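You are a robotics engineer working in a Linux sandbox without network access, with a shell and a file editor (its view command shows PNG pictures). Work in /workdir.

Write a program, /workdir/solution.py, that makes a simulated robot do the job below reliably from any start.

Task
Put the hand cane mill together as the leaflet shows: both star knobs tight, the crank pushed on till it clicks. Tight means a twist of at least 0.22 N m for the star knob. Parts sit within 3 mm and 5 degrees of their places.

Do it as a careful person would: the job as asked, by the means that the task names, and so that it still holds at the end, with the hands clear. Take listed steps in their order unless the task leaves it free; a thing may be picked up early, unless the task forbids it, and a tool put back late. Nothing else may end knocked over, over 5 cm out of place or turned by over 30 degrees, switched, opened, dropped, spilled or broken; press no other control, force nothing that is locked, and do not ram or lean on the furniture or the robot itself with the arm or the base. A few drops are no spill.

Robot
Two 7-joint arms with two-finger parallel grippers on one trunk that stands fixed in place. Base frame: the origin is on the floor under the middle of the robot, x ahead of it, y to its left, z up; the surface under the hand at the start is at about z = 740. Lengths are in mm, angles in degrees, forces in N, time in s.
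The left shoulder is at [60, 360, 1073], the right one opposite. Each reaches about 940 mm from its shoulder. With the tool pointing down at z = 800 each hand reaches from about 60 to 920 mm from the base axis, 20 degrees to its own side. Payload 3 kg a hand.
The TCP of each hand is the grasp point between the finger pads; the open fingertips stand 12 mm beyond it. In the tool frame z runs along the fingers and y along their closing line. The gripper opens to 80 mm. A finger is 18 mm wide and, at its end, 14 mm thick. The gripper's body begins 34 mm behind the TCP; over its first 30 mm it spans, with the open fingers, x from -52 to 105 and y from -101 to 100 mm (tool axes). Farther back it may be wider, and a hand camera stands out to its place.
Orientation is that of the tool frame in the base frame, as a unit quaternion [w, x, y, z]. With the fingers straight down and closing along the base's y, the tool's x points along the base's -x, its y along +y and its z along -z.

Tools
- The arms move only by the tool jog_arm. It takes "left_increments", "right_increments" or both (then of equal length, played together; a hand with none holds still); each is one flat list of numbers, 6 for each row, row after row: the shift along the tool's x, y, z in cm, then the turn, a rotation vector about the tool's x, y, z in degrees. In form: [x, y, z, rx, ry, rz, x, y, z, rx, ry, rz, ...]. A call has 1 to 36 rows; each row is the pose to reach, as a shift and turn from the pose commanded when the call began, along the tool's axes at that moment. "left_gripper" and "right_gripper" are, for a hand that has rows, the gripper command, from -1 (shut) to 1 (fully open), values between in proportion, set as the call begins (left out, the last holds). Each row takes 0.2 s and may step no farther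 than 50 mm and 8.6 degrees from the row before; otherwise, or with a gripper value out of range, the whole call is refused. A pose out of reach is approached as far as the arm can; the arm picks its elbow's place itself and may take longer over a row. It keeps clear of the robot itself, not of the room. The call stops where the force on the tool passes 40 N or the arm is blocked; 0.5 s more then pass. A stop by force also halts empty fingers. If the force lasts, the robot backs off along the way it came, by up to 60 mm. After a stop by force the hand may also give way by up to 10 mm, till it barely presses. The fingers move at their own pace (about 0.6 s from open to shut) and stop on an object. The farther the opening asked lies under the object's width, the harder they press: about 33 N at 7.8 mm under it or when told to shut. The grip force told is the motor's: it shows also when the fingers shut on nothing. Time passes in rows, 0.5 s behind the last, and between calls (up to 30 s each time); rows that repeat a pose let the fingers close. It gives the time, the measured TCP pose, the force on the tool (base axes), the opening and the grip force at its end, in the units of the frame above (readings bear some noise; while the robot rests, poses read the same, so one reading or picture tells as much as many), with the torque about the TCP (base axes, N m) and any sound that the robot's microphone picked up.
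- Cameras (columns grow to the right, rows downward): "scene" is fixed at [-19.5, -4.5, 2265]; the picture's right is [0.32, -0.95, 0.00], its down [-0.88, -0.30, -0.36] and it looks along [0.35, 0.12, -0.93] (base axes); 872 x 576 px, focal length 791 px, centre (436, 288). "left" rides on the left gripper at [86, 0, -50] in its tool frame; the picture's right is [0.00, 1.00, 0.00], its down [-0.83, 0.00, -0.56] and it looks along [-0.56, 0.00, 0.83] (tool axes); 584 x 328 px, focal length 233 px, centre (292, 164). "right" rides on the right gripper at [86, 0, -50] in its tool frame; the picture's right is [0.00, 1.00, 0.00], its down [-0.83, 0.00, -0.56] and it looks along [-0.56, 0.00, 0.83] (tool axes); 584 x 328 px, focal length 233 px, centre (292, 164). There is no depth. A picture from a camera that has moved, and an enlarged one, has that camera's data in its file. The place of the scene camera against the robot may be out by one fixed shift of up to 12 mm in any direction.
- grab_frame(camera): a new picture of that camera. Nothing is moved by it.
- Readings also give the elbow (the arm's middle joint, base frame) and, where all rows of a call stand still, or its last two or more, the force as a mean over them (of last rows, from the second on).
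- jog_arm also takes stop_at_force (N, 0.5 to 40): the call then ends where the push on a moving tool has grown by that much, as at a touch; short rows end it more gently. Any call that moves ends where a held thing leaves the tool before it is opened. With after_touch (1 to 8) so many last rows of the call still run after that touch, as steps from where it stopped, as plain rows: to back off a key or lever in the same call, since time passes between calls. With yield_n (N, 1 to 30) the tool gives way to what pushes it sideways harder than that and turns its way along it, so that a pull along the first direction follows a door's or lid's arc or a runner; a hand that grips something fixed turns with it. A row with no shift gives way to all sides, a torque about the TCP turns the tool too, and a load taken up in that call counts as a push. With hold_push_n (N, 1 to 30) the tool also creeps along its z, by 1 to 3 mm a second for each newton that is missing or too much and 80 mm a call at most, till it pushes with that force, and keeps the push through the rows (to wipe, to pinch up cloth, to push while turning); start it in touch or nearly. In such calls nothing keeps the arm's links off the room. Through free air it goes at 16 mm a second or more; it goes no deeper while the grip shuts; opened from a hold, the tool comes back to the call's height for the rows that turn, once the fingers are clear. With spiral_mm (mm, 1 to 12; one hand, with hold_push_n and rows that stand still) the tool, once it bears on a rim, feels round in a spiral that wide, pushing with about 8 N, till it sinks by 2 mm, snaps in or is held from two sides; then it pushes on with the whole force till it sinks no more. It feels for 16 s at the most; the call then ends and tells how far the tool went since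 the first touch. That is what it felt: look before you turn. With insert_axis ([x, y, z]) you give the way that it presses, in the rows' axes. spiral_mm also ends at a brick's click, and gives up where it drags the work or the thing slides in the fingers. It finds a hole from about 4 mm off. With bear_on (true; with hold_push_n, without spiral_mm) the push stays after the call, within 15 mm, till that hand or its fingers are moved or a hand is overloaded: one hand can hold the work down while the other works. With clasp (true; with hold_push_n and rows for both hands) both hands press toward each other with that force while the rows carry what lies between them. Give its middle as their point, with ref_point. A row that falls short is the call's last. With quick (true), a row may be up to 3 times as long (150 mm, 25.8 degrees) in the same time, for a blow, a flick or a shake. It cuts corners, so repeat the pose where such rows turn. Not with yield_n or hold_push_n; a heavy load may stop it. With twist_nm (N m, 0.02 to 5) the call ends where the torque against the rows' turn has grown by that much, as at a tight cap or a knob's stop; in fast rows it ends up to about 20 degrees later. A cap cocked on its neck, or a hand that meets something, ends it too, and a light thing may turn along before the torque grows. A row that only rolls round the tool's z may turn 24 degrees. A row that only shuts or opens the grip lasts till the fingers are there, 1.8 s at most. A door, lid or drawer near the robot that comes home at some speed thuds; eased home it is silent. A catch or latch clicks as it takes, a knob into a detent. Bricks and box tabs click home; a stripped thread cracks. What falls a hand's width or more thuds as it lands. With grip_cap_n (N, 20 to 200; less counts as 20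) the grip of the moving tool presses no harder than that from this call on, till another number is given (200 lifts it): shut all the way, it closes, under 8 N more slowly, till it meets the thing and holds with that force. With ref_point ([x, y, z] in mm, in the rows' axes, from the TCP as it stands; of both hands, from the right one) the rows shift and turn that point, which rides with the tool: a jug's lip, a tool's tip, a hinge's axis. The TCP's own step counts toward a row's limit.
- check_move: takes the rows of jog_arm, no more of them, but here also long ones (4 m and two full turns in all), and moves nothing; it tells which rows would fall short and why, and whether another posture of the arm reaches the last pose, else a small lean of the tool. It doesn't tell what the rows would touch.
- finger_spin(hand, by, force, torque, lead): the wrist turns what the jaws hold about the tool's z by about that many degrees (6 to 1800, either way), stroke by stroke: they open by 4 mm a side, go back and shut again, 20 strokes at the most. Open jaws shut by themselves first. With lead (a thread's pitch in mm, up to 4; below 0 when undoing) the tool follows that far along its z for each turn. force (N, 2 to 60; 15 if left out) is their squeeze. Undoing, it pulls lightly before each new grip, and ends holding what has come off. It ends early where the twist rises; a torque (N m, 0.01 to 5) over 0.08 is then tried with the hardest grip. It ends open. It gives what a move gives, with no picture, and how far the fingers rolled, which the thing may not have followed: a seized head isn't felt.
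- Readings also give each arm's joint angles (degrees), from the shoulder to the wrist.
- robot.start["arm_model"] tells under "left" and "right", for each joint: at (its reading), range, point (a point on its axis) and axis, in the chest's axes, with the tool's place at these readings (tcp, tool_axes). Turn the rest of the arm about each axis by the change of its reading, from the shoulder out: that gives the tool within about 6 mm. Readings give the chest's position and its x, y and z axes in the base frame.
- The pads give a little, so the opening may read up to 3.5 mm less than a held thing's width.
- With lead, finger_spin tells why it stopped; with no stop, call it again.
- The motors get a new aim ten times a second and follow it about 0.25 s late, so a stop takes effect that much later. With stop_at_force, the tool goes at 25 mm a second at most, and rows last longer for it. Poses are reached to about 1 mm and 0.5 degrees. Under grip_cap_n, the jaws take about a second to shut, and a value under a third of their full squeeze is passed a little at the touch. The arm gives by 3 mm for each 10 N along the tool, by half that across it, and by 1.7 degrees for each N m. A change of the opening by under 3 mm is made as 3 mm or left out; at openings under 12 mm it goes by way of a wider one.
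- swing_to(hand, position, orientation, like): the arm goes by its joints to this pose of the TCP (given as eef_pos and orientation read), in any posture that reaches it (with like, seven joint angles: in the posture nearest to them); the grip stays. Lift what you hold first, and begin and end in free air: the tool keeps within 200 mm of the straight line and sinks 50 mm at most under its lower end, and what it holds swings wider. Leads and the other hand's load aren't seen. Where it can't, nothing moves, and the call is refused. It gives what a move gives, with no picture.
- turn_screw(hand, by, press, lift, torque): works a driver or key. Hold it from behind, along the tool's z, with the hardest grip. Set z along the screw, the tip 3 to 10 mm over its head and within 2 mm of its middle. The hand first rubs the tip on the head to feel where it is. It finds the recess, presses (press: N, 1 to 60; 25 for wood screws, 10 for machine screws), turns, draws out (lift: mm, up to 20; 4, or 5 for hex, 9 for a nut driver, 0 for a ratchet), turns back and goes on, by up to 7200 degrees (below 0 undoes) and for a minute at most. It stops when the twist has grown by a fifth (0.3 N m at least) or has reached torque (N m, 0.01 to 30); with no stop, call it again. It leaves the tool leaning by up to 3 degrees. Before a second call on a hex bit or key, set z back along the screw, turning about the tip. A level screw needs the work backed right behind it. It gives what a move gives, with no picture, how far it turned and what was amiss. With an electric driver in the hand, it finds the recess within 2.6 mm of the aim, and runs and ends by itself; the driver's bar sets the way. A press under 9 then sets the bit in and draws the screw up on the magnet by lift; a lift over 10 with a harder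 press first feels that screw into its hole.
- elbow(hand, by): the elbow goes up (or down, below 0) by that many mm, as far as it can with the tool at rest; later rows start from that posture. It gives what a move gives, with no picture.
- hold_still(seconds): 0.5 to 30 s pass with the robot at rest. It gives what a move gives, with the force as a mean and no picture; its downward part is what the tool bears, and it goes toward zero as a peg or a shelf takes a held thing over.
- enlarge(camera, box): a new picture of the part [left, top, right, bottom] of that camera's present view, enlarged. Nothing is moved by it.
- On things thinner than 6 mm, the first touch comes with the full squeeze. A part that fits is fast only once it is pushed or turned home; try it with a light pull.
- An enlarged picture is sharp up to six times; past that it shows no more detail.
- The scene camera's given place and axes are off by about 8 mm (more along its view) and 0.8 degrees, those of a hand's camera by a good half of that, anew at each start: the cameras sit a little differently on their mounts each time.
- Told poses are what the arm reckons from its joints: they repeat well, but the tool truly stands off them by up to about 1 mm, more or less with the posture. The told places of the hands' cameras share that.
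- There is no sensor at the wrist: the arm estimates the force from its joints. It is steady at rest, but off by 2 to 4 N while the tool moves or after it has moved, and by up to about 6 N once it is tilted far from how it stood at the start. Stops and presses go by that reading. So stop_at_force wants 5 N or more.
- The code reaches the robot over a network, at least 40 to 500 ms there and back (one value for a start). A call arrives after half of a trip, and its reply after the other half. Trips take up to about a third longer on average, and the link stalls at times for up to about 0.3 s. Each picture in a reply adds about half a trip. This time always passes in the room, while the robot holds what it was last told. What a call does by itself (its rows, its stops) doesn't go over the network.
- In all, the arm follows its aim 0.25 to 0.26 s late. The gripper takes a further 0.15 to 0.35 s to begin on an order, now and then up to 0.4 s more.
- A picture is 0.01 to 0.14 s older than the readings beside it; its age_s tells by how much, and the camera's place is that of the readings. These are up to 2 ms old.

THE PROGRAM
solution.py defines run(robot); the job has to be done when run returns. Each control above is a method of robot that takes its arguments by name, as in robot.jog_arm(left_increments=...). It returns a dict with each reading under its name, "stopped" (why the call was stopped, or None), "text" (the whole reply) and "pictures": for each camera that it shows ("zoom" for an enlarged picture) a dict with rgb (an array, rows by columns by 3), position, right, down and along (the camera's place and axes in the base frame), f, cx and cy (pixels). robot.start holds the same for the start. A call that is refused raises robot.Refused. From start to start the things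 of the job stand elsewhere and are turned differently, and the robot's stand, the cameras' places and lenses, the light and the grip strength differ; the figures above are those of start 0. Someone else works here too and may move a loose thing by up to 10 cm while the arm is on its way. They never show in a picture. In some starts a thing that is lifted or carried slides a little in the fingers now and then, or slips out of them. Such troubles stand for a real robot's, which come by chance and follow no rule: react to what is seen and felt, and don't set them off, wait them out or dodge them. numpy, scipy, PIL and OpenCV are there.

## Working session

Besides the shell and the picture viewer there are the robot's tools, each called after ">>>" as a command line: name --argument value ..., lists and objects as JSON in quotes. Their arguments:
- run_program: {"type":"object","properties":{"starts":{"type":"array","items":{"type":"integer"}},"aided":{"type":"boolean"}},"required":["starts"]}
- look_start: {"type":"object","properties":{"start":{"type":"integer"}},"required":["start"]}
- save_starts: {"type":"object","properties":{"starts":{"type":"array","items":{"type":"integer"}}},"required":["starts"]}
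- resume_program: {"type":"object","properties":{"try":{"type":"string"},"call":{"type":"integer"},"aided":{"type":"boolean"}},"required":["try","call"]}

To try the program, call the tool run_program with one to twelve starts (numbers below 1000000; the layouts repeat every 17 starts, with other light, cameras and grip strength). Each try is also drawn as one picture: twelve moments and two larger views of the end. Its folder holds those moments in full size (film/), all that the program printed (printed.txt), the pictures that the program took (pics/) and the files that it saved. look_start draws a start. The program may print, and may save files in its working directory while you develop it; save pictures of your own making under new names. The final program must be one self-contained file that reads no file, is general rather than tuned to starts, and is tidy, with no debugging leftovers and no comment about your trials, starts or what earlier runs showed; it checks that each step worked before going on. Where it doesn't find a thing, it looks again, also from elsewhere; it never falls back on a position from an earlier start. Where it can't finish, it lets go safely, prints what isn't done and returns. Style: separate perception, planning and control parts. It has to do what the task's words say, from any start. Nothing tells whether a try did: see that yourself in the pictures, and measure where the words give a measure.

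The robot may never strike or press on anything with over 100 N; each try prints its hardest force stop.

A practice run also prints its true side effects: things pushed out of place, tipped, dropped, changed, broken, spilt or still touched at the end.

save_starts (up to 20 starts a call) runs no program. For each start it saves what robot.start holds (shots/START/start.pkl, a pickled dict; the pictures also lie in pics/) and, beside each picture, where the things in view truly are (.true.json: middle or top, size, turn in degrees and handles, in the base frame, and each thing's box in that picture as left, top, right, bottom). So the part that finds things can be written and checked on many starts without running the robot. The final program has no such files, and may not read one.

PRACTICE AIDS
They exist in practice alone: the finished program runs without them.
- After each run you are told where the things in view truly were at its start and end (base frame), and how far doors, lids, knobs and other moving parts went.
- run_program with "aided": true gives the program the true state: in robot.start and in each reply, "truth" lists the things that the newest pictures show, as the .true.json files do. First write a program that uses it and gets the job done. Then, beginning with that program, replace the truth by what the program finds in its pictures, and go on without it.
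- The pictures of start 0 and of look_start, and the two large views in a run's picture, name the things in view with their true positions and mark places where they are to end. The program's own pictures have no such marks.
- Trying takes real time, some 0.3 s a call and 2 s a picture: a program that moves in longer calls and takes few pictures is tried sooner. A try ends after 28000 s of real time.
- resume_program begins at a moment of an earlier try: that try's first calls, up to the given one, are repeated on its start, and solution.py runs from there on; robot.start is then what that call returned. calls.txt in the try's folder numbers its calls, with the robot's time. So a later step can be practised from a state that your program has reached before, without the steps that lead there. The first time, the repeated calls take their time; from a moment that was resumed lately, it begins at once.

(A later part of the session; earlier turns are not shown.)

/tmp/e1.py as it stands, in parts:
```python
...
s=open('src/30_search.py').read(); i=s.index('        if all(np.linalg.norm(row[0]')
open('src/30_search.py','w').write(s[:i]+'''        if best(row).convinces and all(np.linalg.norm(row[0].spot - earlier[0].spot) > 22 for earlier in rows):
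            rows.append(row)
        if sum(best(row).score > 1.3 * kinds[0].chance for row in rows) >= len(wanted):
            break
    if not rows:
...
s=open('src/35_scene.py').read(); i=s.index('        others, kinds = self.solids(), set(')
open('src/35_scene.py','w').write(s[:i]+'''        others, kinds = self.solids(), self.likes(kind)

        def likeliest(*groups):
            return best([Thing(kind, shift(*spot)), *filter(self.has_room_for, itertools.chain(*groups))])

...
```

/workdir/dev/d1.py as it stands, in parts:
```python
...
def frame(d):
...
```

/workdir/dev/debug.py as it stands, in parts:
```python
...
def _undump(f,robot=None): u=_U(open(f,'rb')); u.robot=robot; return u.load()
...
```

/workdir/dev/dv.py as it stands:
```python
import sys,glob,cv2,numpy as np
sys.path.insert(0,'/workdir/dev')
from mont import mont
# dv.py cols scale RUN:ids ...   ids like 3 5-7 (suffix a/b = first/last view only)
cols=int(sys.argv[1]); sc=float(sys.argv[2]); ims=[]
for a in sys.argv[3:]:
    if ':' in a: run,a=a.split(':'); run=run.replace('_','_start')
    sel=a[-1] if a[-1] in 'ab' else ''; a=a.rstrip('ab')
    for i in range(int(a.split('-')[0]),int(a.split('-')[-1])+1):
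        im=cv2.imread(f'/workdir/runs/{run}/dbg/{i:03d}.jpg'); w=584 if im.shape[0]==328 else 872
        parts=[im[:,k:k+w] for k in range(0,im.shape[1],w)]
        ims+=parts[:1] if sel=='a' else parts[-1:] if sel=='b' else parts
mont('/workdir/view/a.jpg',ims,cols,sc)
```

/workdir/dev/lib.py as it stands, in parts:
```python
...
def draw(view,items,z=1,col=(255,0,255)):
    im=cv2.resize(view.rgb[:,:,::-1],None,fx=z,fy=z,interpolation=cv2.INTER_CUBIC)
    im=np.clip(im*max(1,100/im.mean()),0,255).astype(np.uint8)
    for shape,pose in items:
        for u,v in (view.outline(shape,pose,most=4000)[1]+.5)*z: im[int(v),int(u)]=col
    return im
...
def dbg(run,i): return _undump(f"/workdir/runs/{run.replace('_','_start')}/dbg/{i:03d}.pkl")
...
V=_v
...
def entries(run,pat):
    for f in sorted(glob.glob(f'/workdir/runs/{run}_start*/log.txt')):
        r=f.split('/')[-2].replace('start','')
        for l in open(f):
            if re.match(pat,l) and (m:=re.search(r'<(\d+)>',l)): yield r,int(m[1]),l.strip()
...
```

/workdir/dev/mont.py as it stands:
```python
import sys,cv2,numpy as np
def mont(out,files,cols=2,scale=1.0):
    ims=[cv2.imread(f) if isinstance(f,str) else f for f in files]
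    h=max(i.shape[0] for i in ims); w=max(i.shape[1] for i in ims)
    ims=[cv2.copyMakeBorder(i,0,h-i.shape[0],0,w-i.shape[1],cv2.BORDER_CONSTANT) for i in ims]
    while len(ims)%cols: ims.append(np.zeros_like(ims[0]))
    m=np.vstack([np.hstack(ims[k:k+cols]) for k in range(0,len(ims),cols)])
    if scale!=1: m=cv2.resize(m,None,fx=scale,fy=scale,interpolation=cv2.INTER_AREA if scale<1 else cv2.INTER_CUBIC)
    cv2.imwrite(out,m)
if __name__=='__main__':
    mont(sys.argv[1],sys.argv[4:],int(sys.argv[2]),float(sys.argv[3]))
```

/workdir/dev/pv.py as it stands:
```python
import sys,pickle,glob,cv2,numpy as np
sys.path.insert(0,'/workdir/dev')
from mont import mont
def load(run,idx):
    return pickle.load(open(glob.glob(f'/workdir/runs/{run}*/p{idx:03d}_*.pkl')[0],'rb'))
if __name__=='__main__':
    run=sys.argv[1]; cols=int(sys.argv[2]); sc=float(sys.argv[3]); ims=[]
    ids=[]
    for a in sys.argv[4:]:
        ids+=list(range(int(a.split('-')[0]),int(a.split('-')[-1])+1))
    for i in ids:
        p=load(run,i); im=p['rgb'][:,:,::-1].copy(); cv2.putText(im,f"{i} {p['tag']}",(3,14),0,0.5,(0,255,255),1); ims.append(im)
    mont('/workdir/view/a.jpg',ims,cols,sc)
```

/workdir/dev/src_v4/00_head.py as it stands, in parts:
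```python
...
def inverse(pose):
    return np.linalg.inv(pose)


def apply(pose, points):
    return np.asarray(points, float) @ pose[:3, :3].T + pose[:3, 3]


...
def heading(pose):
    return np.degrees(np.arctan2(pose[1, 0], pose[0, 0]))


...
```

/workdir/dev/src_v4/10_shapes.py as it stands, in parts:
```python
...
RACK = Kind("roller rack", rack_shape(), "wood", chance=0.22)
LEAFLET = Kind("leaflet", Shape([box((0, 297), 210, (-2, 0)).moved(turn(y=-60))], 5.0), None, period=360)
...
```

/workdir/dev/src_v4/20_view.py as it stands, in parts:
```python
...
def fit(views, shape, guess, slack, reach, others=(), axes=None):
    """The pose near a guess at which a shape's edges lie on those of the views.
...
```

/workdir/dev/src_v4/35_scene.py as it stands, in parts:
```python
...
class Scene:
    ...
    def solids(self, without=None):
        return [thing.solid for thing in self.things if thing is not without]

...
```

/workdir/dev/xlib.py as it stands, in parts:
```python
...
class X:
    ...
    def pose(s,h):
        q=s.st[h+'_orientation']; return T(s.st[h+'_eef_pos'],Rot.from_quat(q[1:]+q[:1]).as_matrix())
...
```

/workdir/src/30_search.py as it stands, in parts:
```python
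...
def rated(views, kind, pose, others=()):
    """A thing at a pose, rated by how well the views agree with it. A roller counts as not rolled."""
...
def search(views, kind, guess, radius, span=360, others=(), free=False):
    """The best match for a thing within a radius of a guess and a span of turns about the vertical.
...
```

```bash
cd /workdir; cat dev/hooks.py; cat src/20_view.py src/30_search.py; ls runs/038_start32/film | head -30
```

```text
def _state(s,seats):
    _G.job=s; i=[k for k,x in enumerate(LEAFLET_STEPS) if seats[0] in x][0]
    if all(x in s.filled for x in seats): return
    s.__dict__.pop('prepare',None); _dump(s,f'state{i:02d}_c{_G.n}.pkl'); _log(f'==== STEP {i} {seats[0].kind.name} call {_G.n} t {_G.t}')
    if i>=_STOP: raise SystemExit('stop')
_wrap(Job,'do_step',_state)
_wrap(Job,'prepare',lambda s:setattr(_G,'job',s))
_wrap(Setback,'__init__',lambda s,*a:_log('!! SETBACK',*a))
_wrap(Scene,'take_stock',None,lambda r,b,s,c,v:_log('stock',c.name,_shot('stock',[v],s.solids()+s.strangers),' '.join(f"{t.kind.name[:4]}{t.score*100:.0f}" for t in s.things),'strangers',[(_v(sh.middle[:2],0),round(sh.radius)) for sh,_ in s.strangers]))
_wrap(Scene,'refresh',lambda s,*a:list(s.things),lambda r,b,s,c,v:[_log('refresh',c.name,'gone' if t in b else 'new',t.kind.name,_v(t.middle,0),'%.2f'%t.score,'up',_v(t.pose[2,:3]),_tr(t)) for t in b+s.things if (t in b)!=(t in s.things)])
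_wrap(globals(),'calibrate',None,lambda r,b,views,fr:_log('calib',_v(unscrew(r[0]),2),'frame',_v(unscrew(r[1]),2),'score %.2f'%rated(views,FRAME,r[1]).score,_shot('cal',views,[(FRAME.shape,r[1])],fr)))
_wrap(Camera,'align',None,lambda r,b,c,*a:_log('align',r,_v(unscrew(c.correction),2)))
_wrap(Scene,'inspect',None,lambda r,b,s,views,th:_log('inspect',th.kind.name[:6],'' if r.kind is th.kind else '->'+r.kind.name,'%.2f'%r.score,_d(th.pose,r.pose),_tr(r),_shot('insp',views,[r.solid],(s,th))))
_wrap(globals(),'held_pose',None,lambda r,b,views,th,tool,op,others:_log('held',th.kind.name[:6],'%.2f'%r.score,_v(unscrew(inverse(tool)@r.pose@inverse(th.pose)@tool)),_tr(r),_shot('held',views,[r.solid],(th,tool,others))))
_wrap(Scene,'remeasure',None,lambda r,b,s,views,th:_log('remeasure',th.kind.name[:6],r is not th.pose,_d(th.pose,r)))
_wrap(Scene,'touch_up',lambda s,v,th:th.pose,lambda r,b,s,views,th:_log('touch_up',th.kind.name[:6],_d(b,th.pose)))
_wrap(Scene,'confirm',lambda s,v,th,*a:th.pose,lambda r,b,s,views,th,*a:_log('confirm',th.kind.name[:6],r,'%.2f'%th.score,'vis %.2f'%share_in_sight(views[0].eye,th,s.solids(th)+views[0].blockers),_d(b,th.pose),_tr(th),_shot('conf',views,[th.solid],(s,th,b))))
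_wrap(Scene,'leads',None,lambda r,b,s,views,kind:_log('leads',kind.name[:6],[_v(p,0) for p in r],_shot('leads',views,[],(s,kind))))
_wrap(Scene,'identify',None,lambda r,b,s,views,kind,spot,g:_log('identify',kind.name[:6],_v(spot,0),r,*((s.things[-1].kind.name[:6],'%.2f'%s.things[-1].score,_v(s.things[-1].middle,0),'up',_v(s.things[-1].pose[2,:3],2),_tr(s.things[-1])) if r else ()),_shot('id',views,[s.things[-1].solid]*int(r),(s,kind,spot,g,r))))
_wrap(Planner,'next_transfer',None,lambda p,b,*a:_log('PLAN',p.thing.kind.name,p.hand,'seat' if p.seat else 'MOVE','from',_v(p.take.pose[:2,3],0),'to',_v(p.leave.pose[:3,3],0),'cost %.0f+%.0f'%(p.take.cost,p.leave.cost),'w',p.grip.width,'lean %.0f'%lean(p.take.pose@p.grip.pose)))

# =============================================================================
# Perception
# =============================================================================


def sample(image, pixels):
    pixels = np.asarray(pixels, np.float32)
    return cv2.remap(image, pixels[..., 0], pixels[..., 1], cv2.INTER_LINEAR)


def ramp(values, low, high):
    return np.clip((values - low) / (high - low), 0, 1)


def edge_strength(steep, askew=0.0):
    """From 0 for the grain of a picture to 1 for a strong edge that runs the expected way."""
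    return steep ** 4 / (steep ** 4 + (2.5 * askew) ** 4 + 2.5 ** 4) * np.sqrt(steep / (steep + 6))


def thinned(indices, most):
    return indices[np.linspace(0, len(indices) - 1, min(most, len(indices))).astype(int)]


# Each tint from a pixel's redness, yellowness and darkness.
TINTS = {
    "green": lambda r, y, d: ramp(-r, 0.12, 0.28) * ramp(y, -0.1, 0.05),
    "red": lambda r, y, d: ramp(r - 1.5 * y, 0.25, 0.45),
    "yellow": lambda r, y, d: ramp(y - 2 * r, 0.2, 0.45) * ramp(r, 0.08, 0.18),
    "brass": lambda r, y, d: ramp(r, 0.1, 0.2) * ramp(y, 0.2, 0.35) * ramp(y - r, 0, 0.15),
    "wood": lambda r, y, d: ramp(r, 0.12, 0.22) * ramp(y, 0.12, 0.22) * ramp(abs(y - r), 0.35, 0.15),
    "black": lambda r, y, d: ramp(d, 0.3, 0.55) * ramp(abs(r) + abs(y), 0.5, 0.3),
}
BEARINGS = 8


def in_sight(eye, points, shape, pose, others):
    """Which points of a shape neither that shape nor the others hide from an eye."""
    seen = np.ones(len(points), bool)
    blockers = [(blocker, place, 0.7) for blocker, place in others if place is not pose]
    for blocker, place, margin in [(shape, pose, 0.01), *blockers]:
        offset = apply(place, blocker.middle) - eye
        near = seen & (np.linalg.norm(np.cross(unit(points - eye), offset), axis=1) < blocker.radius + 1)
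        if near.any():
            back = inverse(place)
            seen[near] = ~blocker.hides(apply(back, points[near]), apply(back, eye), margin)
    return seen


def share_in_sight(eye, thing, others):
    """How much of what an eye could see of a thing the others leave free."""
    places, normals, _ = thing.kind.shape.skin
    points = apply(thing.pose, (places + 0.2 * normals)[thinned(np.arange(len(places)), 150)])
    return in_sight(eye, points, *thing.solid, others).sum() / (in_sight(eye, points, *thing.solid, ()).sum() + 1)


class View:
    """A picture with the pose and the clarity of its camera, and the shapes known to stand in its way."""

    def __init__(self, picture, correction=shift(), clarity=1.0, blockers=()):
        self.rgb = np.asarray(picture["rgb"])
        self.told = pose_from_axes(picture["position"], [picture[k] for k in ("right", "down", "along")])
        self.pose = self.told @ correction
        self.focal = picture["f"]
        self.centre = np.array([picture["cx"], picture["cy"]]) - 0.5
        self.size = np.array(self.rgb.shape[1::-1])
        self.clarity = clarity
        self.blockers = list(blockers)

    @property
    def eye(self):
        return self.pose[:3, 3]

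    def is_overhead(self):
        """Whether the camera looks down on the table steeply enough to see between things and past the arms."""
        return unit(self.eye - (560, 130, TABLE))[2] > 0.87

    def project(self, points):
        local = apply(inverse(self.pose), points)
        return local[..., :2] / np.maximum(local[..., 2:], 1.0) * self.focal + self.centre

    def shows(self, pixels, border=3):
        return ((pixels > border) & (pixels < self.size - 1 - border)).all(axis=-1)

    def on_level(self, pixels, height):
        """The points at a given height that these pixels show."""
        flat = (np.asarray(pixels, float) - self.centre) / self.focal
        rays = flat @ self.pose[:3, :2].T + self.pose[:3, 2]
        return self.eye + rays * (height - self.eye[2]) / np.minimum(rays[..., 2:], -1e-3)

    @cached_property
    def ground(self):
        """The point at the table's height that each pixel shows."""
        return self.on_level(np.stack(np.meshgrid(*map(np.arange, self.size)), -1), TABLE)

    def scale(self, points):
        """Pixels to the millimetre at these points."""
        return self.focal / np.maximum((points - self.eye) @ self.pose[:3, 2], 1.0)

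    @cached_property
    def slopes(self):
        """Slopes of brightness and of two colour contrasts along x and y, in units of the grain."""
        root = np.sqrt(self.rgb.astype(np.float32) + 4)
        mix = np.float32([[0.3, 0.5, 0.2], [0.8, -0.8, 0], [0.35, 0.35, -0.7]])
        channels = cv2.GaussianBlur(root @ mix.T / root.mean(), (0, 0), 0.9)
        across, down = (cv2.Scharr(channels, -1, *order, scale=1 / 32) for order in ((1, 0), (0, 1)))
        grain = np.percentile(np.hypot(across, down)[::3, ::3], 40, axis=(0, 1))
        grain = np.hypot(grain, 0.0015).astype(np.float32)
        return across / grain, down / grain

    @cached_property
    def hues(self):
        rgb = cv2.GaussianBlur(self.rgb.astype(np.float32), (0, 0), 1.0)
        red, green, blue = cv2.split(np.log(rgb + np.median(rgb[::4, ::4]) / 18 + 0.5))
        coarse = cv2.resize(green, None, fx=1 / 16, fy=1 / 16, interpolation=cv2.INTER_AREA)
        around = np.maximum(median_filter(coarse, 9), np.median(coarse) - 0.15)
        return red - green, green - blue, cv2.resize(around, tuple(self.size)) - green

    def tinted(self, tint):
        return TINTS[tint](*self.hues)

    @cached_property
    def bearings(self):
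        """For each direction, a picture of the edges that run that way, from 0 to 255."""
        across, down = self.slopes
        xx, yy, xy = (cv2.blur(np.einsum("ijk,ijk->ij", a, b), (3, 3))
                      for a, b in ((across, across), (down, down), (across, down)))
        clear = np.hypot(xx - yy, 2 * xy) + 1e-6
        strength = 255 * edge_strength(np.sqrt(clear)) / clear ** 2
        angles = np.arange(BEARINGS, dtype=np.float32) * np.float32(2 * np.pi / BEARINGS)
        return [(strength * np.maximum((xx - yy) * np.cos(a) + 2 * xy * np.sin(a), 0) ** 2).astype(np.uint8) for a in angles]

    def silhouette(self, solids, tint=...):
        """The pixels that these shapes cover, or only those that show a given tint."""
        mask = np.zeros(self.size[::-1], np.uint8)
        pieces = [(apply(pose, piece.corners), piece.tint) for shape, pose in solids for piece in shape.pieces]
        for corners, own in sorted(pieces, key=lambda piece: -np.linalg.norm(piece[0].mean(0) - self.eye)):
            if ((corners - self.eye) @ self.pose[:3, 2]).min() > 5:
                hull = cv2.convexHull(np.round(self.project(corners) * 8).astype(np.int32))
                cv2.fillConvexPoly(mask, hull, int(tint in (..., own)), shift=3)
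        return mask

    @cached_property
    def hidden(self):
        return self.silhouette(self.blockers)

    def unhidden(self, points, shape, pose, others):
        """Which points of a shape are in the picture with nothing known in front of them."""
        return self.shows(self.project(points)) & in_sight(self.eye, points, shape, pose, [*self.blockers, *others])

    def outline(self, shape, pose, others=(), most=1500):
        """The visible edge points of a shape: places, pixels and unit normals in the picture."""
        place, along, first, second = shape.edges
        sight = apply(inverse(pose), self.eye) - place
        front, back = (first * sight).sum(1) > 0, (second * sight).sum(1) > 0
        drawn = np.flatnonzero((front != back) | (front & ((first * second).sum(1) < 0.6)))
        drawn = thinned(drawn[self.shows(self.project(apply(pose, place[drawn])))], most)
        lifted = place[drawn] + 0.2 * unit(first[drawn] + second[drawn])
        drawn = drawn[self.unhidden(apply(pose, lifted), shape, pose, others)]
        points = apply(pose, place[drawn])
        pixels = self.project(points)
        tangents = self.project(points + along[drawn] @ pose[:3, :3].T) - pixels
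        broadside = np.linalg.norm(tangents, axis=1) > 0.25 * self.scale(points)
        return points[broadside], pixels[broadside], unit(tangents[broadside])[:, ::-1] * [1, -1]

    def face(self, shape, pose, tint, others=(), most=40):
        """Visible points of a shape's skin that have a tint."""
        places, normals, tints = shape.skin
        facing = (normals * unit(apply(inverse(pose), self.eye) - places)).sum(1) > 0.3
        chosen = thinned(np.flatnonzero(facing & (tints == tint)), most)
        points = apply(pose, places[chosen] + 0.2 * normals[chosen])
        return points[self.unhidden(points, shape, pose, others)]


class EdgeMatch:
    """The edges of a picture that lie near the visible edges of a shape."""

    def __init__(self, view, shape, pose, reach, others=()):
        self.view = view
        self.points, pixels, normals = view.outline(shape, pose, others)
        self.scale = view.scale(self.points)
        flat = (pixels - view.centre) / view.focal
        self.pull = np.c_[normals, -(normals * flat).sum(1)] @ view.pose[:3, :3].T
        self.gaps = self.strengths = np.zeros((len(pixels), 1))
        if len(pixels):
            self._find_peaks(pixels, normals, int(np.clip(reach * self.scale.max(), 3, 60)) + 2)

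    def _find_peaks(self, pixels, normals, span):
        steps = np.arange(-span, span + 1)
        lines = pixels[:, None] + steps[:, None] * normals[:, None]
        tangents = (normals[:, ::-1] * [1, -1])[:, None]
        across, down = (sum(sample(slope, lines + k * tangents) for k in (-2, 0, 2)) / 3 for slope in self.view.slopes)
        nx, ny = normals.astype(np.float32).T[:, :, None, None]
        steep = np.linalg.norm(across * nx + down * ny, axis=2)
        askew = np.linalg.norm(across * ny - down * nx, axis=2)[:, 1:-1]
        before, here, after = steep[:, :-2], steep[:, 1:-1], steep[:, 2:]
        strength = edge_strength(here, askew) * ((here >= before) & (here > after))
        gaps = steps[1:-1] + np.clip((after - before) / (2 * np.maximum(2 * here - before - after, 1e-6)), -1, 1)
        best = np.argsort(-strength, axis=1)[:, :6]
        self.strengths = np.take_along_axis(strength, best, 1)
        self.gaps = np.take_along_axis(gaps, best, 1) / self.scale[:, None]

    def levers(self, pose):
        """How far each edge point moves across its edge for a small screw in the axes of a pose."""
        pull = self.pull @ pose[:3, :3]
        return np.c_[pull, np.radians(np.cross(apply(inverse(pose), self.points), pull))]

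    def vote(self, moved, spread):
        """The gap that each point has to close and the weight of that, after it has moved so far."""
        spread = np.hypot(spread, 0.5 / self.scale)
        odds = self.strengths * np.exp(-0.5 * ((self.gaps - moved[:, None]) / spread[:, None]) ** 2)
        total = odds.sum(1)
        return (odds * self.gaps).sum(1) / (total + 1e-9), total / (total + 0.25) / spread ** 2 / (6 + len(total) / 25)

    def agreement(self):
        """For each point, how well an edge of the picture lies on it, from 0 to 1."""
        spread = np.hypot(0.4, 0.7 / self.scale)[:, None]
        return (self.strengths * np.exp(-0.5 * (self.gaps / spread) ** 2)).max(1) / self.view.clarity


def settle(matches, levers, offset, slack, reach):
    """The step of some parameters that lays the edges on the pictures', held back by their slack."""
    step = np.zeros(len(slack))
    for spread in np.geomspace(max(reach / 2, 0.25), max(reach / 6, 0.2), 8):
        stiffness, force = np.diag(slack ** -2.0), -offset / slack ** 2
        for match, lever in zip(matches, levers):
            gap, weight = match.vote(lever @ step, spread)
            stiffness += lever.T @ (lever * weight[:, None])
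            force += lever.T @ (gap * weight)
        step = np.linalg.solve(stiffness, force)
    return step


def narrowing(reach):
    return [reach / 2 ** k for k in range(5) if reach / 2 ** k > 0.9] + [0.6]


def fit(views, shape, guess, slack, reach, others=(), axes=None):
    """The pose near a guess at which a shape's edges lie on those of the views.

    The slack tells how far the guess may be out along and about its own axes, or the ones given."""
    first = axes = guess if axes is None else axes
    within = inverse(axes) @ guess
    for now in narrowing(reach):
        matches = [EdgeMatch(view, shape, axes @ within, now, others) for view in views]
        levers = [match.levers(axes) for match in matches]
        axes = axes @ screw(settle(matches, levers, unscrew(inverse(first) @ axes), np.array(slack, float), now))
    return axes @ within


FAIR_MATCH, SHARP_MATCH = 0.22, 0.6
FIXED = 0.001


def grown(mask, pixels):
    side = 2 * int(round(pixels)) + 1
    return cv2.dilate(mask, np.ones((side, side), np.uint8))


def tint_score(view, kind, pose, others=()):
    """The share of a thing's picture that has its tint, less the share of its surroundings that has."""
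    free = view.silhouette([*view.blockers, *others]) == 0
    whole, inside = (view.silhouette([(kind.shape, pose)], tint) for tint in (..., kind.tint))
    margin = min(2 + 4 * view.scale(pose[:3, 3]), 20)
    tinted = view.tinted(kind.tint)
    columns, rows = np.round(view.project(view.face(kind.shape, pose, kind.tint, others, 150))).astype(int).T
    inner, outer = tinted[rows, columns], tinted[free & (grown(inside, margin) > grown(whole, 1))]
    return (inner.sum() + 2) / (len(inner) + 3) - outer.sum() / (len(outer) + 0.1 * inside.sum() + 5)


def rated(views, kind, pose, others=()):
    """A thing at a pose, rated by how well the views agree with it. A roller counts as not rolled."""
    if kind in (SHORT_ROLLER, LONG_ROLLER):
        pose = pose @ turn(y=np.degrees(np.arctan2(pose[2, 0], pose[2, 2])))
    agreement = np.concatenate([EdgeMatch(view, kind.shape, pose, 1, others).agreement() for view in views])
    score = agreement.sum() / (len(agreement) + 5)
    if kind.tint:
        score *= ramp(np.mean([tint_score(view, kind, pose, others) for view in views]), -0.3, 0.9)
    return Thing(kind, pose, score, len(agreement) * score ** 1.7)


def bare_table(view, frame):
    """The pixels of bare table top round the frame: the plain grey stretches that come near it."""
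    redness, yellowness, _ = view.hues
    rough = (cv2.blur(np.max(view.bearings, axis=0), (3, 3)) > 70) | (abs(redness) > 0.18) | (abs(yellowness) > 0.35)
    offsets = abs(apply(inverse(frame.pose), view.ground))[..., :2]
    around, near = ((offsets < limits).all(-1) for limits in ((470, 800), (240, 480)))
    _, labels = cv2.connectedComponents(np.uint8(around > grown(rough | view.hidden, 3)), connectivity=4)
    return np.isin(labels, np.unique(labels[near])) & (labels > 0)


def table_top(view, frame, bare):
    """The space over and under the table, which stands square with the frame."""
    x, y, _ = apply(inverse(frame.pose), view.ground[bare]).T
    return Shape([box((x.min(), x.max()), (y.min(), y.max()), 1000).moved(frame.pose)])


def strangers(view, table, bare, known):
    """The room that unknown things on the table may take up."""
    explained = grown(np.uint8(bare), 3) | grown(view.silhouette(known), 8) | grown(view.hidden, 14)
    rest = (table.clearance(view.ground.reshape(-1, 3)) < 0).reshape(bare.shape) > explained
    least = np.ones([int(38 * view.scale(table.middle))] * 2, np.uint8)
    count, labels = cv2.connectedComponents(cv2.morphologyEx(np.uint8(rest), cv2.MORPH_OPEN, least))
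    outlines = [cv2.convexHull(cv2.findNonZero(np.uint8(labels == label)))[:, 0] for label in range(1, count)]
    return [(Shape([Piece(np.vstack([view.on_level(outline, TABLE + z) for z in (0, 120)]))], 6.0), np.eye(4))
            for outline in outlines]


def blobs(views, kind, others, table, heights, most):
    """Points where the views have a patch of a kind's size and tint, or of edges, that the others don't explain."""
    radius = kind.patch[1]
    step = max(radius / 6, 3)
    ground = np.stack(np.meshgrid(np.arange(150, 1250, step), np.arange(-900, 1000, step), TABLE, indexing="ij"), -1)[:, :, 0]
    signs = []
    for view in views:
        sign = view.tinted(kind.tint) if kind.tint else np.max(view.bearings, axis=0) / np.float32(100)
        sign = sign * (grown(view.silhouette([*view.blockers, *others]), 3) == 0)
        signs.append(cv2.GaussianBlur(sign, (0, 0), np.clip(view.scale(ground).min() * step / 2, 0.5, 4)))
    layers = []
    for height in heights:
        flat = np.mean([sample(sign, view.project(ground + (0, 0, height))) for sign, view in zip(signs, views)], axis=0)
        layers.append(cv2.GaussianBlur(flat, (0, 0), 0.6 * radius / step) - cv2.GaussianBlur(flat, (0, 0), 1.5 * radius / step))
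    contrast = np.max(layers, axis=0)
    ground[..., 2] += np.take(heights, np.argmax(layers, axis=0))
    peaks = (contrast == grown(contrast, radius / step / 1.5)) & (contrast > 0.04)
    spots = ground[peaks][np.argsort(-contrast[peaks])]
    return spots[table.clearance(spots) < -min(0.7 * radius, 45)][:most]


def sweep(view, kind, poses, radius, step, others=(), most=3):
    """The likeliest few of some poses, each tried at all level shifts within a radius."""
    across = np.arange(-(radius // step), radius // step + 1) * step
    shifts = np.array([(x, y, 0) for x in across for y in across if np.hypot(x, y) <= radius])
    blur = np.clip(step * view.scale(poses[0][:3, 3]), 1, 16)
    bearings = np.array([cv2.GaussianBlur(grown(edges, blur / 2), (0, 0), blur / 2) for edges in view.bearings])
    tinted = view.tinted(kind.tint) if kind.tint else None

    def cells(points):
        pixels = np.clip(np.round(view.project(points + shifts[:, None])).astype(int), 0, view.size - 1)
        return pixels[..., 1], pixels[..., 0]

    tried = []
    for pose in poses:
        points, _, normals = view.outline(kind.shape, pose, others, 160)
        bearing = np.round(np.arctan2(normals[:, 1], normals[:, 0]) / np.pi * BEARINGS).astype(int) % BEARINGS
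        scores = bearings[(bearing, *cells(points))].sum(1) / 255 / (len(points) + 5)
        if kind.tint:
            face = view.face(kind.shape, pose, kind.tint, others)
            scores += 0.4 * tinted[cells(face)].sum(1) / (len(face) + 1)
        tried += [(scores[k], shift(*shifts[k]) @ pose) for k in np.argsort(-scores)[:3]]
    chosen = []
    for _, pose in sorted(tried, key=lambda entry: -entry[0]):
        if len(chosen) < most and all(displacement(kind.shape, pose, other) > 2.5 * step for other in chosen):
            chosen.append(pose)
    return chosen


def displacement(shape, first, second):
    """How far the corner that moves most goes between two poses."""
    return np.linalg.norm(apply(first, shape.corners) - apply(second, shape.corners), axis=1).max()


def standing_slack(level, angle=10):
    return [level, level, FIXED, FIXED, FIXED, angle]


def best(things):
    return max(things, key=lambda thing: thing.evidence)


def search(views, kind, guess, radius, span=360, others=(), free=False):
    """The best match for a thing within a radius of a guess and a span of turns about the vertical.
    Unless it is free, it keeps the height and the tilt of the guess."""
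    spot, span = apply(guess, kind.patch[0]), min(span, kind.span(guess))
    step = max(kind.shape.radius / 18, 1.5 / views[-1].scale(spot), 1.5)
    farthest = np.linalg.norm((apply(guess, kind.shape.corners) - spot)[:, :2], axis=1).max()
    count = int(np.radians(span) * farthest / step / 3)
    poses = [shift(*spot) @ turn(z=k * span / (2 * count + 1)) @ shift(*-spot) @ guess for k in range(-count, count + 1)]
    slack, reach = ([8, 8, 8, 15, 15, 15], 4 * step) if free else (standing_slack(3 * step, min(span, 10)), 2 * step)
    fitted = [fit(views, kind.shape, pose, slack, reach, others, shift(*apply(pose, kind.shape.middle)))
              for pose in sweep(views[-1], kind, poses, radius, step, others)]
    return best(rated(views, kind, pose, others) for pose in fitted)


def recognise(views, kind, spot, lies, others):
    """Matches for a thing that lies over the table in each of some ways, where the last view shows a spot."""
    for lie in lies:
        middle = apply(lie, kind.patch[0])
        guess = shift(*views[-1].on_level(views[-1].project(spot), TABLE + middle[2]) - middle) @ lie
        yield search(views, kind, guess, 6 + 0.4 * kind.patch[1], others=others)


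def recognise_askew(views, kind, spot, others):
    """Matches for a thing at a spot that may lie on or against something, from views of several sides."""
    for tilt in (*kind.rests, *map(tipped, BALL)):
        guess = shift(*spot - apply(tilt, kind.patch[0])) @ tilt
        yield search(views, kind, guess, 6 + 0.3 * kind.patch[1], others=others, free=True)


def reconsider(views, seen, kinds, others):
    """A match, unless the views clearly favour one of its likes at the same place or itself turned round."""
    middle = seen.kind.shape.middle
    turned = [seen.pose @ shift(*middle) @ turn(*half_turn) @ shift(*-middle) for half_turn in 180 * np.eye(3)]
    rival = best([rated(views, kind, seen.pose, others) for kind in kinds]
                 + [rated(views, seen.kind, pose, others) for pose in turned])
    return rival if rival.evidence > 1.08 * seen.evidence else seen


def survey(camera, overview, wanted, known, table, tumbled=False):
    """Finds things of the wanted kinds, which may look alike, each at a spot of its own."""
    others = [thing.solid for thing in known]
    kinds = list(dict.fromkeys(wanted))
    first, rows = kinds[0], []
    height, spacing = apply(first.lies[0], first.patch[0])[2], max(first.patch[1], 22)
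    for spot in blobs([overview], first, others, table, [height], len(wanted) + 10):
        view = camera.close_up(overview, spot, 2 * max(kind.shape.radius for kind in kinds))
        found = {kind: best(recognise([view], kind, spot, kind.lies if tumbled else kind.lies[:1], others)) for kind in kinds}
        row = [replace(found[kind]) for kind in wanted]
        rivals = [other for other in rows if np.linalg.norm(best(row).spot - best(other).spot) < spacing]
        if best(row).convinces and all(best(row).evidence > best(other).evidence for other in rivals):
            rows = [other for other in rows if other not in rivals] + [row]
        if first.tint and sum(best(row).score > 1.3 * first.chance for row in rows) >= len(wanted):
            break
    if not rows:
        return []
    pairs = linear_sum_assignment([[np.log1p(thing.evidence) for thing in row] for row in rows], maximize=True)
    return [rows[i][j] for i, j in zip(*pairs) if rows[i][j].convinces]
00_0s.png
01_58s.png
02_93s.png
03_139s.png
04_245s.png
05_358s.png
06_495s.png
07_592s.png
08_674s.png
09_872s.png
10_1144s.png
11_1338s.png
```

```bash
cd /workdir; cat > dev/c1.py <<'E'
from lib import *
for run in ('025','027','037','038'):
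  for r,i,l in entries(run,'confirm (juice|pulp)'):
    try: views,(s,th,b)=dbg(r,i)
    except Exception as e: print(r,'x',repr(e)[:60]); continue
    te=np.array([float(x) for x in re.search(r'truth-est \[([^]]*)\]',l)[1].split()])
    tr=th.middle+te; F=inverse(s.frame.pose); others=s.solids(th)
    w=search(views,th.kind,b,9,8,others)
    f=rated(views,th.kind,fit(views,th.kind.shape,w.pose,[2,2,2,3,3,2],3,others),others)
    print(r,th.kind.name[:4],'true',V(apply(F,tr)[:2]),'conf %.2f'%th.score,V(apply(F,th.middle)[:2]-apply(F,tr)[:2]),'wide %.2f'%w.score,V(apply(F,w.middle)[:2]-apply(F,tr)[:2]),'free %.2f'%f.score,V(apply(F,f.middle)-apply(F,tr)),'tilt %.1f'%np.degrees(np.arccos(f.pose[2,2])))
E
dev/py dev/c1.py
```

```text
025_0 juic true [0.1 0.2] conf 0.65 [0.7 -0.8] wide 0.65 [0.8 -0.8] free 0.66 [0.7 -1.0 -0.6] tilt 0.8
025_0 pulp true [1.2 -0.7] conf 0.80 [-0.3 1.1] wide 0.80 [-0.3 1.1] free 0.81 [-0.4 0.9 0.0] tilt 0.9
025_12 juic true [0.2 -0.1] conf 0.60 [0.5 -0.1] wide 0.57 [-0.6 -0.2] free 0.63 [-0.4 -0.4 -2.0] tilt 2.5
025_12 pulp true [1.2 -0.1] conf 0.71 [-0.5 0.4] wide 0.70 [-0.5 0.4] free 0.73 [-0.4 -0.1 -0.2] tilt 1.3
025_13 juic true [0.5 -1.2] conf 0.62 [0.6 -0.1] wide 0.63 [0.7 -0.4] free 0.65 [0.5 -0.9 0.3] tilt 1.4
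025_13 pulp true [0.4 -0.3] conf 0.71 [1.1 -0.5] wide 0.71 [1.1 -0.5] free 0.75 [0.2 -1.0 -0.5] tilt 1.6
025_14 juic true [0.2 0.3] conf 0.63 [0.5 -1.7] wide 0.63 [0.5 -1.8] free 0.66 [0.4 -2.0 -0.4] tilt 0.9
025_14 pulp true [1.1 -1.7] conf 0.67 [-0.5 -0.2] wide 0.67 [-0.5 -0.2] free 0.68 [-0.3 -0.2 0.3] tilt 1.3
025_15 juic true [-1.2 2.7] conf 0.58 [0.9 -0.7] wide 0.58 [0.9 -0.2] free 0.60 [0.8 -1.1 0.1] tilt 0.9
025_15 pulp true [-0.0 1.7] conf 0.67 [-0.4 0.7] wide 0.65 [-0.3 0.7] free 0.72 [-0.4 0.6 0.4] tilt 1.4
025_16 juic true [0.1 -1.4] conf 0.52 [0.2 1.2] wide 0.51 [0.2 1.1] free 0.59 [-0.8 0.6 -2.4] tilt 2.9
025_16 pulp true [-0.9 0.6] conf 0.72 [0.1 -0.1] wide 0.71 [0.1 -0.1] free 0.71 [0.1 -0.5 -0.4] tilt 1.0
025_2 juic true [0.7 -0.1] conf 0.67 [-0.0 -1.7] wide 0.67 [-0.0 -1.8] free 0.68 [0.1 -1.5 -1.2] tilt 0.6
025_2 pulp true [0.7 -1.0] conf 0.73 [0.9 0.3] wide 0.72 [0.9 0.4] free 0.75 [1.0 0.2 0.4] tilt 1.1
025_4 juic true [-0.0 -5.3] conf 0.37 [-0.0 5.6] wide 0.61 [0.1 -0.1] free 0.63 [-0.0 -0.4 -0.2] tilt 0.9
025_4 pulp true [1.9 -3.3] conf 0.56 [-2.0 3.6] wide 0.60 [-0.7 -0.6] free 0.60 [-0.7 -0.7 -0.4] tilt 0.9
025_4 pulp true [1.9 -3.3] conf 0.53 [-0.6 3.2] wide 0.66 [-0.4 -0.3] free 0.69 [-0.7 -0.4 -0.1] tilt 0.8
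027_1 juic true [-0.4 -1.6] conf 0.62 [0.7 0.5] wide 0.61 [0.7 0.5] free 0.65 [0.5 1.4 -1.9] tilt 0.8
027_1 pulp true [0.6 -1.7] conf 0.67 [-0.2 0.9] wide 0.67 [-0.0 0.9] free 0.70 [-0.5 0.5 -0.2] tilt 1.3
027_10 juic true [-1.0 -0.2] conf 0.70 [0.8 -0.9] wide 0.70 [0.8 -0.9] free 0.72 [0.7 -1.2 -0.2] tilt 0.8
027_10 pulp true [-0.1 -1.3] conf 0.71 [-0.2 0.9] wide 0.71 [-0.2 1.0] free 0.71 [-0.2 0.2 -0.1] tilt 1.6
027_11 juic true [0.6 -0.5] conf 0.60 [-0.6 -0.3] wide 0.60 [-0.6 -0.3] free 0.62 [-0.6 -0.6 -0.3] tilt 0.9
027_11 pulp true [-0.4 -1.6] conf 0.69 [-0.4 0.5] wide 0.68 [-0.5 0.5] free 0.70 [-0.3 -0.1 -0.5] tilt 1.4
027_3 juic true [1.6 -1.6] conf 0.64 [-0.8 -0.3] wide 0.63 [-0.8 -0.3] free 0.65 [-0.8 -0.4 -1.5] tilt 0.9
027_3 pulp true [2.6 -2.6] conf 0.66 [-1.1 1.1] wide 0.66 [-1.1 1.1] free 0.66 [-1.7 0.8 -0.8] tilt 1.3
027_5 juic true [1.0 -1.8] conf 0.66 [0.2 0.2] wide 0.66 [0.2 0.2] free 0.68 [0.1 -0.1 -0.5] tilt 0.9
027_5 pulp true [2.1 -0.8] conf 0.70 [-0.9 -0.1] wide 0.70 [-0.9 -0.1] free 0.71 [-1.6 -0.4 -0.7] tilt 0.9
027_6 juic true [-0.7 0.5] conf 0.66 [1.0 -1.5] wide 0.66 [1.0 -1.6] free 0.68 [0.9 -2.2 0.1] tilt 1.1
027_6 pulp true [0.2 -0.5] conf 0.70 [0.2 -0.4] wide 0.69 [0.2 -0.4] free 0.75 [-0.4 0.2 0.1] tilt 1.8
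027_7 juic true [1.2 -0.2] conf 0.69 [0.4 -0.5] wide 0.69 [0.4 -0.5] free 0.70 [0.3 -0.4 -0.8] tilt 0.7
027_7 pulp true [-1.9 -2.1] conf 0.56 [3.9 -0.9] wide 0.68 [-0.7 -0.9] free 0.69 [-0.4 -0.2 -0.3] tilt 1.2
027_8 juic true [-0.6 0.7] conf 0.57 [0.2 0.6] wide 0.53 [-0.2 1.9] free 0.53 [-0.3 2.1 -0.6] tilt 0.6
027_8 pulp true [1.4 -0.4] conf 0.68 [-1.0 1.5] wide 0.68 [-0.8 1.6] free 0.69 [-1.4 0.9 -0.6] tilt 1.7
027_9 juic true [0.3 -1.9] conf 0.63 [0.7 0.9] wide 0.63 [0.7 0.9] free 0.65 [0.5 -0.0 0.4] tilt 0.9
027_9 pulp true [1.4 -0.9] conf 0.68 [0.0 1.3] wide 0.68 [0.0 1.3] free 0.72 [0.2 0.9 -0.0] tilt 1.3
037_17 juic true [0.2 -1.2] conf 0.66 [0.6 -0.5] wide 0.66 [0.6 -0.5] free 0.68 [0.5 -0.7 -0.4] tilt 0.8
037_17 pulp true [1.2 -1.1] conf 0.72 [-0.8 0.1] wide 0.72 [-0.8 0.1] free 0.73 [-0.7 -0.1 0.0] tilt 0.7
037_18 juic true [-0.5 -1.4] conf 0.59 [0.7 0.3] wide 0.59 [0.7 -0.1] free 0.62 [0.6 -0.5 0.1] tilt 0.9
037_18 pulp true [0.6 -2.4] conf 0.69 [0.0 1.0] wide 0.69 [0.0 1.0] free 0.72 [0.1 0.9 0.6] tilt 1.3
037_19 juic true [-0.0 -0.2] conf 0.61 [0.7 -1.5] wide 0.61 [0.7 -1.5] free 0.62 [0.6 -1.6 -0.9] tilt 0.8
037_19 pulp true [1.1 -2.2] conf 0.67 [0.3 0.9] wide 0.67 [0.2 0.9] free 0.69 [0.4 0.7 0.2] tilt 1.3
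037_20 juic true [0.3 -0.7] conf 0.64 [0.1 -0.0] wide 0.64 [0.1 -0.1] free 0.66 [0.0 -0.9 0.7] tilt 1.1
037_20 pulp true [0.3 -1.7] conf 0.72 [0.6 1.6] wide 0.71 [0.6 1.6] free 0.75 [-0.3 1.2 -0.3] tilt 1.4
037_22 juic true [-0.0 0.5] conf 0.64 [1.0 -0.4] wide 0.64 [1.0 -0.4] free 0.66 [0.8 -1.0 0.2] tilt 1.0
037_22 pulp true [1.8 -0.6] conf 0.65 [-0.7 1.3] wide 0.65 [-0.7 1.3] free 0.69 [-0.5 1.1 -0.2] tilt 1.2
037_23 juic true [0.1 -0.5] conf 0.62 [0.4 0.4] wide 0.62 [0.4 0.4] free 0.65 [0.4 -0.4 -0.3] tilt 1.1
037_23 pulp true [-2.2 -4.3] conf 0.53 [1.7 3.2] wide 0.56 [1.6 0.3] free 0.59 [1.6 -0.3 -0.5] tilt 0.8
037_24 juic true [0.9 -0.1] conf 0.68 [0.6 -1.0] wide 0.68 [0.6 -1.0] free 0.69 [0.4 -1.4 -0.0] tilt 1.2
037_24 pulp true [1.9 -1.1] conf 0.71 [-0.0 -0.7] wide 0.71 [-0.0 -0.7] free 0.76 [0.1 -0.3 -0.3] tilt 1.0
037_25 juic true [0.4 -0.0] conf 0.58 [-0.1 -0.1] wide 0.58 [0.2 2.1] free 0.61 [-0.4 1.4 -2.1] tilt 0.3
037_25 pulp true [1.4 -0.0] conf 0.71 [-1.1 0.7] wide 0.71 [-1.1 0.8] free 0.72 [-1.0 0.3 -0.3] tilt 1.2
037_30 juic true [-0.2 -1.2] conf 0.63 [1.1 -0.2] wide 0.63 [1.1 -0.5] free 0.65 [1.0 -0.7 -0.3] tilt 0.9
037_30 pulp true [1.8 -1.1] conf 0.71 [-0.0 0.7] wide 0.71 [-0.1 0.7] free 0.73 [0.1 0.4 -0.3] tilt 1.0
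038_21 juic true [-0.5 -0.1] conf 0.60 [1.1 -0.3] wide 0.60 [1.1 -0.3] free 0.60 [1.0 -0.6 -0.2] tilt 0.6
038_21 pulp true [1.6 -1.0] conf 0.68 [-0.4 0.8] wide 0.68 [-0.4 0.8] free 0.69 [-0.3 0.4 0.0] tilt 1.3
038_26 juic true [-0.6 -2.4] conf 0.61 [0.2 -0.1] wide 0.61 [0.2 -0.1] free 0.63 [0.1 -0.5 0.3] tilt 0.4
038_26 pulp true [-0.7 -3.3] conf 0.71 [0.6 1.4] wide 0.71 [0.6 1.4] free 0.72 [0.8 1.1 0.6] tilt 1.2
038_27 juic true [0.8 -0.7] conf 0.65 [0.0 -0.5] wide 0.64 [0.1 -0.5] free 0.66 [-0.1 -0.8 0.1] tilt 0.9
038_27 pulp true [0.8 -0.7] conf 0.70 [-0.2 0.2] wide 0.70 [-0.2 0.2] free 0.70 [-0.1 -0.1 0.3] tilt 1.4
038_28 juic true [0.8 -1.1] conf 0.66 [0.0 -0.9] wide 0.66 [0.1 -0.9] free 0.66 [-0.1 -1.3 -0.2] tilt 1.0
038_28 pulp true [0.8 -2.1] conf 0.68 [-0.2 0.2] wide 0.67 [-0.2 0.2] free 0.71 [-0.1 0.0 0.0] tilt 1.1
038_29 juic true [0.3 1.2] conf 0.62 [-0.1 -0.2] wide 0.60 [-0.1 -0.1] free 0.64 [-0.2 -0.5 -1.7] tilt 0.5
038_29 pulp true [1.2 1.1] conf 0.68 [-0.5 0.8] wide 0.69 [-0.5 0.8] free 0.71 [-0.2 0.7 -0.5] tilt 1.0
038_31 juic true [-1.3 0.4] conf 0.62 [1.3 -1.2] wide 0.62 [1.3 -1.2] free 0.63 [1.3 -1.4 -0.4] tilt 0.5
038_31 pulp true [0.7 -0.8] conf 0.67 [-0.9 0.6] wide 0.66 [-0.8 0.6] free 0.68 [-1.0 0.2 0.0] tilt 1.3
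038_32 juic true [1.8 1.4] conf 0.53 [0.1 -0.1] wide 0.56 [0.2 0.6] free 0.61 [0.1 1.0 -3.5] tilt 3.1
038_32 pulp true [-1.7 5.1] conf 0.36 [5.1 -6.1] wide 0.68 [0.3 0.8] free 0.69 [0.2 0.2 -0.2] tilt 1.4
038_33 juic true [1.2 -0.7] conf 0.55 [-1.3 0.6] wide 0.54 [-1.0 1.7] free 0.56 [-1.0 1.8 -0.5] tilt 1.6
038_33 pulp true [-0.8 -0.7] conf 0.70 [0.1 0.7] wide 0.70 [0.1 0.7] free 0.70 [0.2 0.0 -0.1] tilt 1.3
038_35 juic true [-0.3 -1.1] conf 0.57 [0.8 -0.3] wide 0.56 [0.8 -0.4] free 0.60 [0.6 0.1 -2.1] tilt 0.6
038_35 pulp true [0.7 -2.1] conf 0.70 [-0.2 0.9] wide 0.68 [-0.2 0.9] free 0.74 [-0.1 1.5 -0.4] tilt 1.6
038_44 juic true [0.1 -0.4] conf 0.55 [0.6 0.0] wide 0.55 [0.6 -0.0] free 0.58 [0.5 -0.6 -0.2] tilt 0.9
038_44 pulp true [1.0 -1.5] conf 0.72 [-0.5 0.7] wide 0.71 [-0.5 0.7] free 0.74 [-1.2 0.1 -0.5] tilt 2.0
```

```bash
cd /workdir; cat > dev/c2.py <<'E'
from lib import *
ims=[]
for r,i in (('038_33',79),('038_33',81),('038_33',78)):
    views,d=dbg(r,i); s=d[0]
    L=[t for t in s.things if t.kind in (LEAFLET,RACK)]
    print([(t.kind.name,V(t.pose[:3,3]),round(heading(t.pose)),round(t.score,2)) for t in L])
    for v in views[:2]: ims.append(draw(v,[t.solid for t in L]))
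mont('/workdir/view/a.jpg',ims,2,0.9)
E
dev/py dev/c2.py; grep -h "^stock" runs/03[78]*/log.txt | grep -o "leaf[0-9]*\|^stock [a-z]*" | tr '\n' ' '
```

```text
[('leaflet', '[851.4 661.8 741.0]', -1, np.float64(0.45)), ('roller rack', '[656.5 478.4 740.0]', 16, np.float64(0.54))]
[('leaflet', '[851.4 661.8 741.0]', -1, np.float64(0.45)), ('roller rack', '[656.5 478.4 740.0]', 16, np.float64(0.54))]
[('leaflet', '[851.4 661.8 741.0]', -1, np.float64(0.45)), ('roller rack', '[656.5 478.4 740.0]', 16, np.float64(0.54))]
stock scene leaf68 stock right leaf45 stock left leaf45 stock left leaf68 stock right leaf68 stock scene leaf71 stock scene leaf42 stock right leaf42 stock left leaf42 stock left leaf65 stock right leaf65 stock left leaf50 stock scene leaf58 stock right leaf58 stock left leaf54 stock right leaf54 stock scene leaf62 stock scene leaf46 stock scene leaf70 stock scene leaf66 stock scene leaf64 stock scene leaf61 stock scene leaf42 stock scene leaf45 stock left leaf55 stock right leaf55 stock left leaf50 stock right leaf50 
```

View /workdir/view/a.jpg

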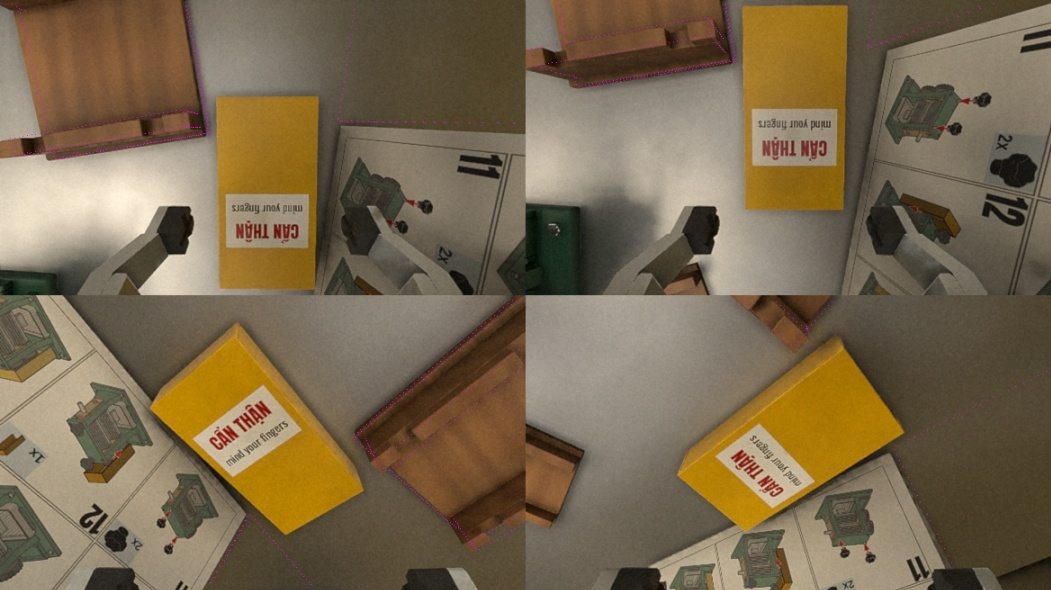

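```bash
cd /workdir; cat > dev/c3.py <<'E'
from lib import *
for f in sorted(glob.glob('/workdir/runs/03[78]*/state00*.pkl')):
    j=_undump(f); s=j.scene
    for t in s.things:
        if t.kind is LEAFLET:
            p=inverse(s.frame.pose)@t.pose; print(f.split('/')[-2],V(p[:2,3],0),round(heading(p)),'%.2f'%t.score,'frame',V(s.frame.pose[:2,3],0),round(heading(s.frame.pose)),'ovh',bool(j.overhead))
E
sed -i 's/^from lib import \*/from lib import *; from lib import _undump/' dev/c3.py; dev/py dev/c3.py; grep -h "^stock" runs/038_start33/log.txt | cut -c1-60;  dev/py dev/dv.py 2 0.8 038_33:3-5
```

```text
037_start17 [288 23] -2 0.68 frame [550 204] -3 ovh True
037_start18 [242 -21] 1 0.45 frame [527 81] 1 ovh False
037_start19 [274 63] -2 0.68 frame [614 169] -3 ovh False
037_start20 [270 61] 12 0.71 frame [586 234] 0 ovh True
037_start22 [280 -111] 4 0.42 frame [622 179] 4 ovh True
037_start23 [267 83] 9 0.65 frame [593 50] 5 ovh False
037_start24 [265 29] -3 0.50 frame [577 51] 2 ovh False
037_start25 [287 101] 0 0.58 frame [592 194] 2 ovh True
037_start30 [236 91] 3 0.54 frame [549 87] -4 ovh False
038_start21 [268 -69] 2 0.62 frame [533 163] -1 ovh True
038_start26 [288 37] 3 0.46 frame [608 74] 2 ovh True
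038_start27 [287 -14] 2 0.70 frame [543 200] 6 ovh True
038_start28 [269 44] -5 0.66 frame [564 145] -3 ovh True
038_start29 [256 -66] 4 0.64 frame [553 113] 1 ovh True
038_start31 [279 8] -5 0.61 frame [581 233] 3 ovh True
038_start32 [285 -4] -1 0.42 frame [623 155] -5 ovh True
038_start33 [324 478] -3 0.45 frame [552 169] 3 ovh True
038_start35 [239 -18] -2 0.55 frame [527 81] 1 ovh False
038_start44 [285 -14] 2 0.50 frame [543 199] 6 ovh False
stock scene <3> fram60 gear65 brid77 leaf45 rubb79 rubb80 st
```

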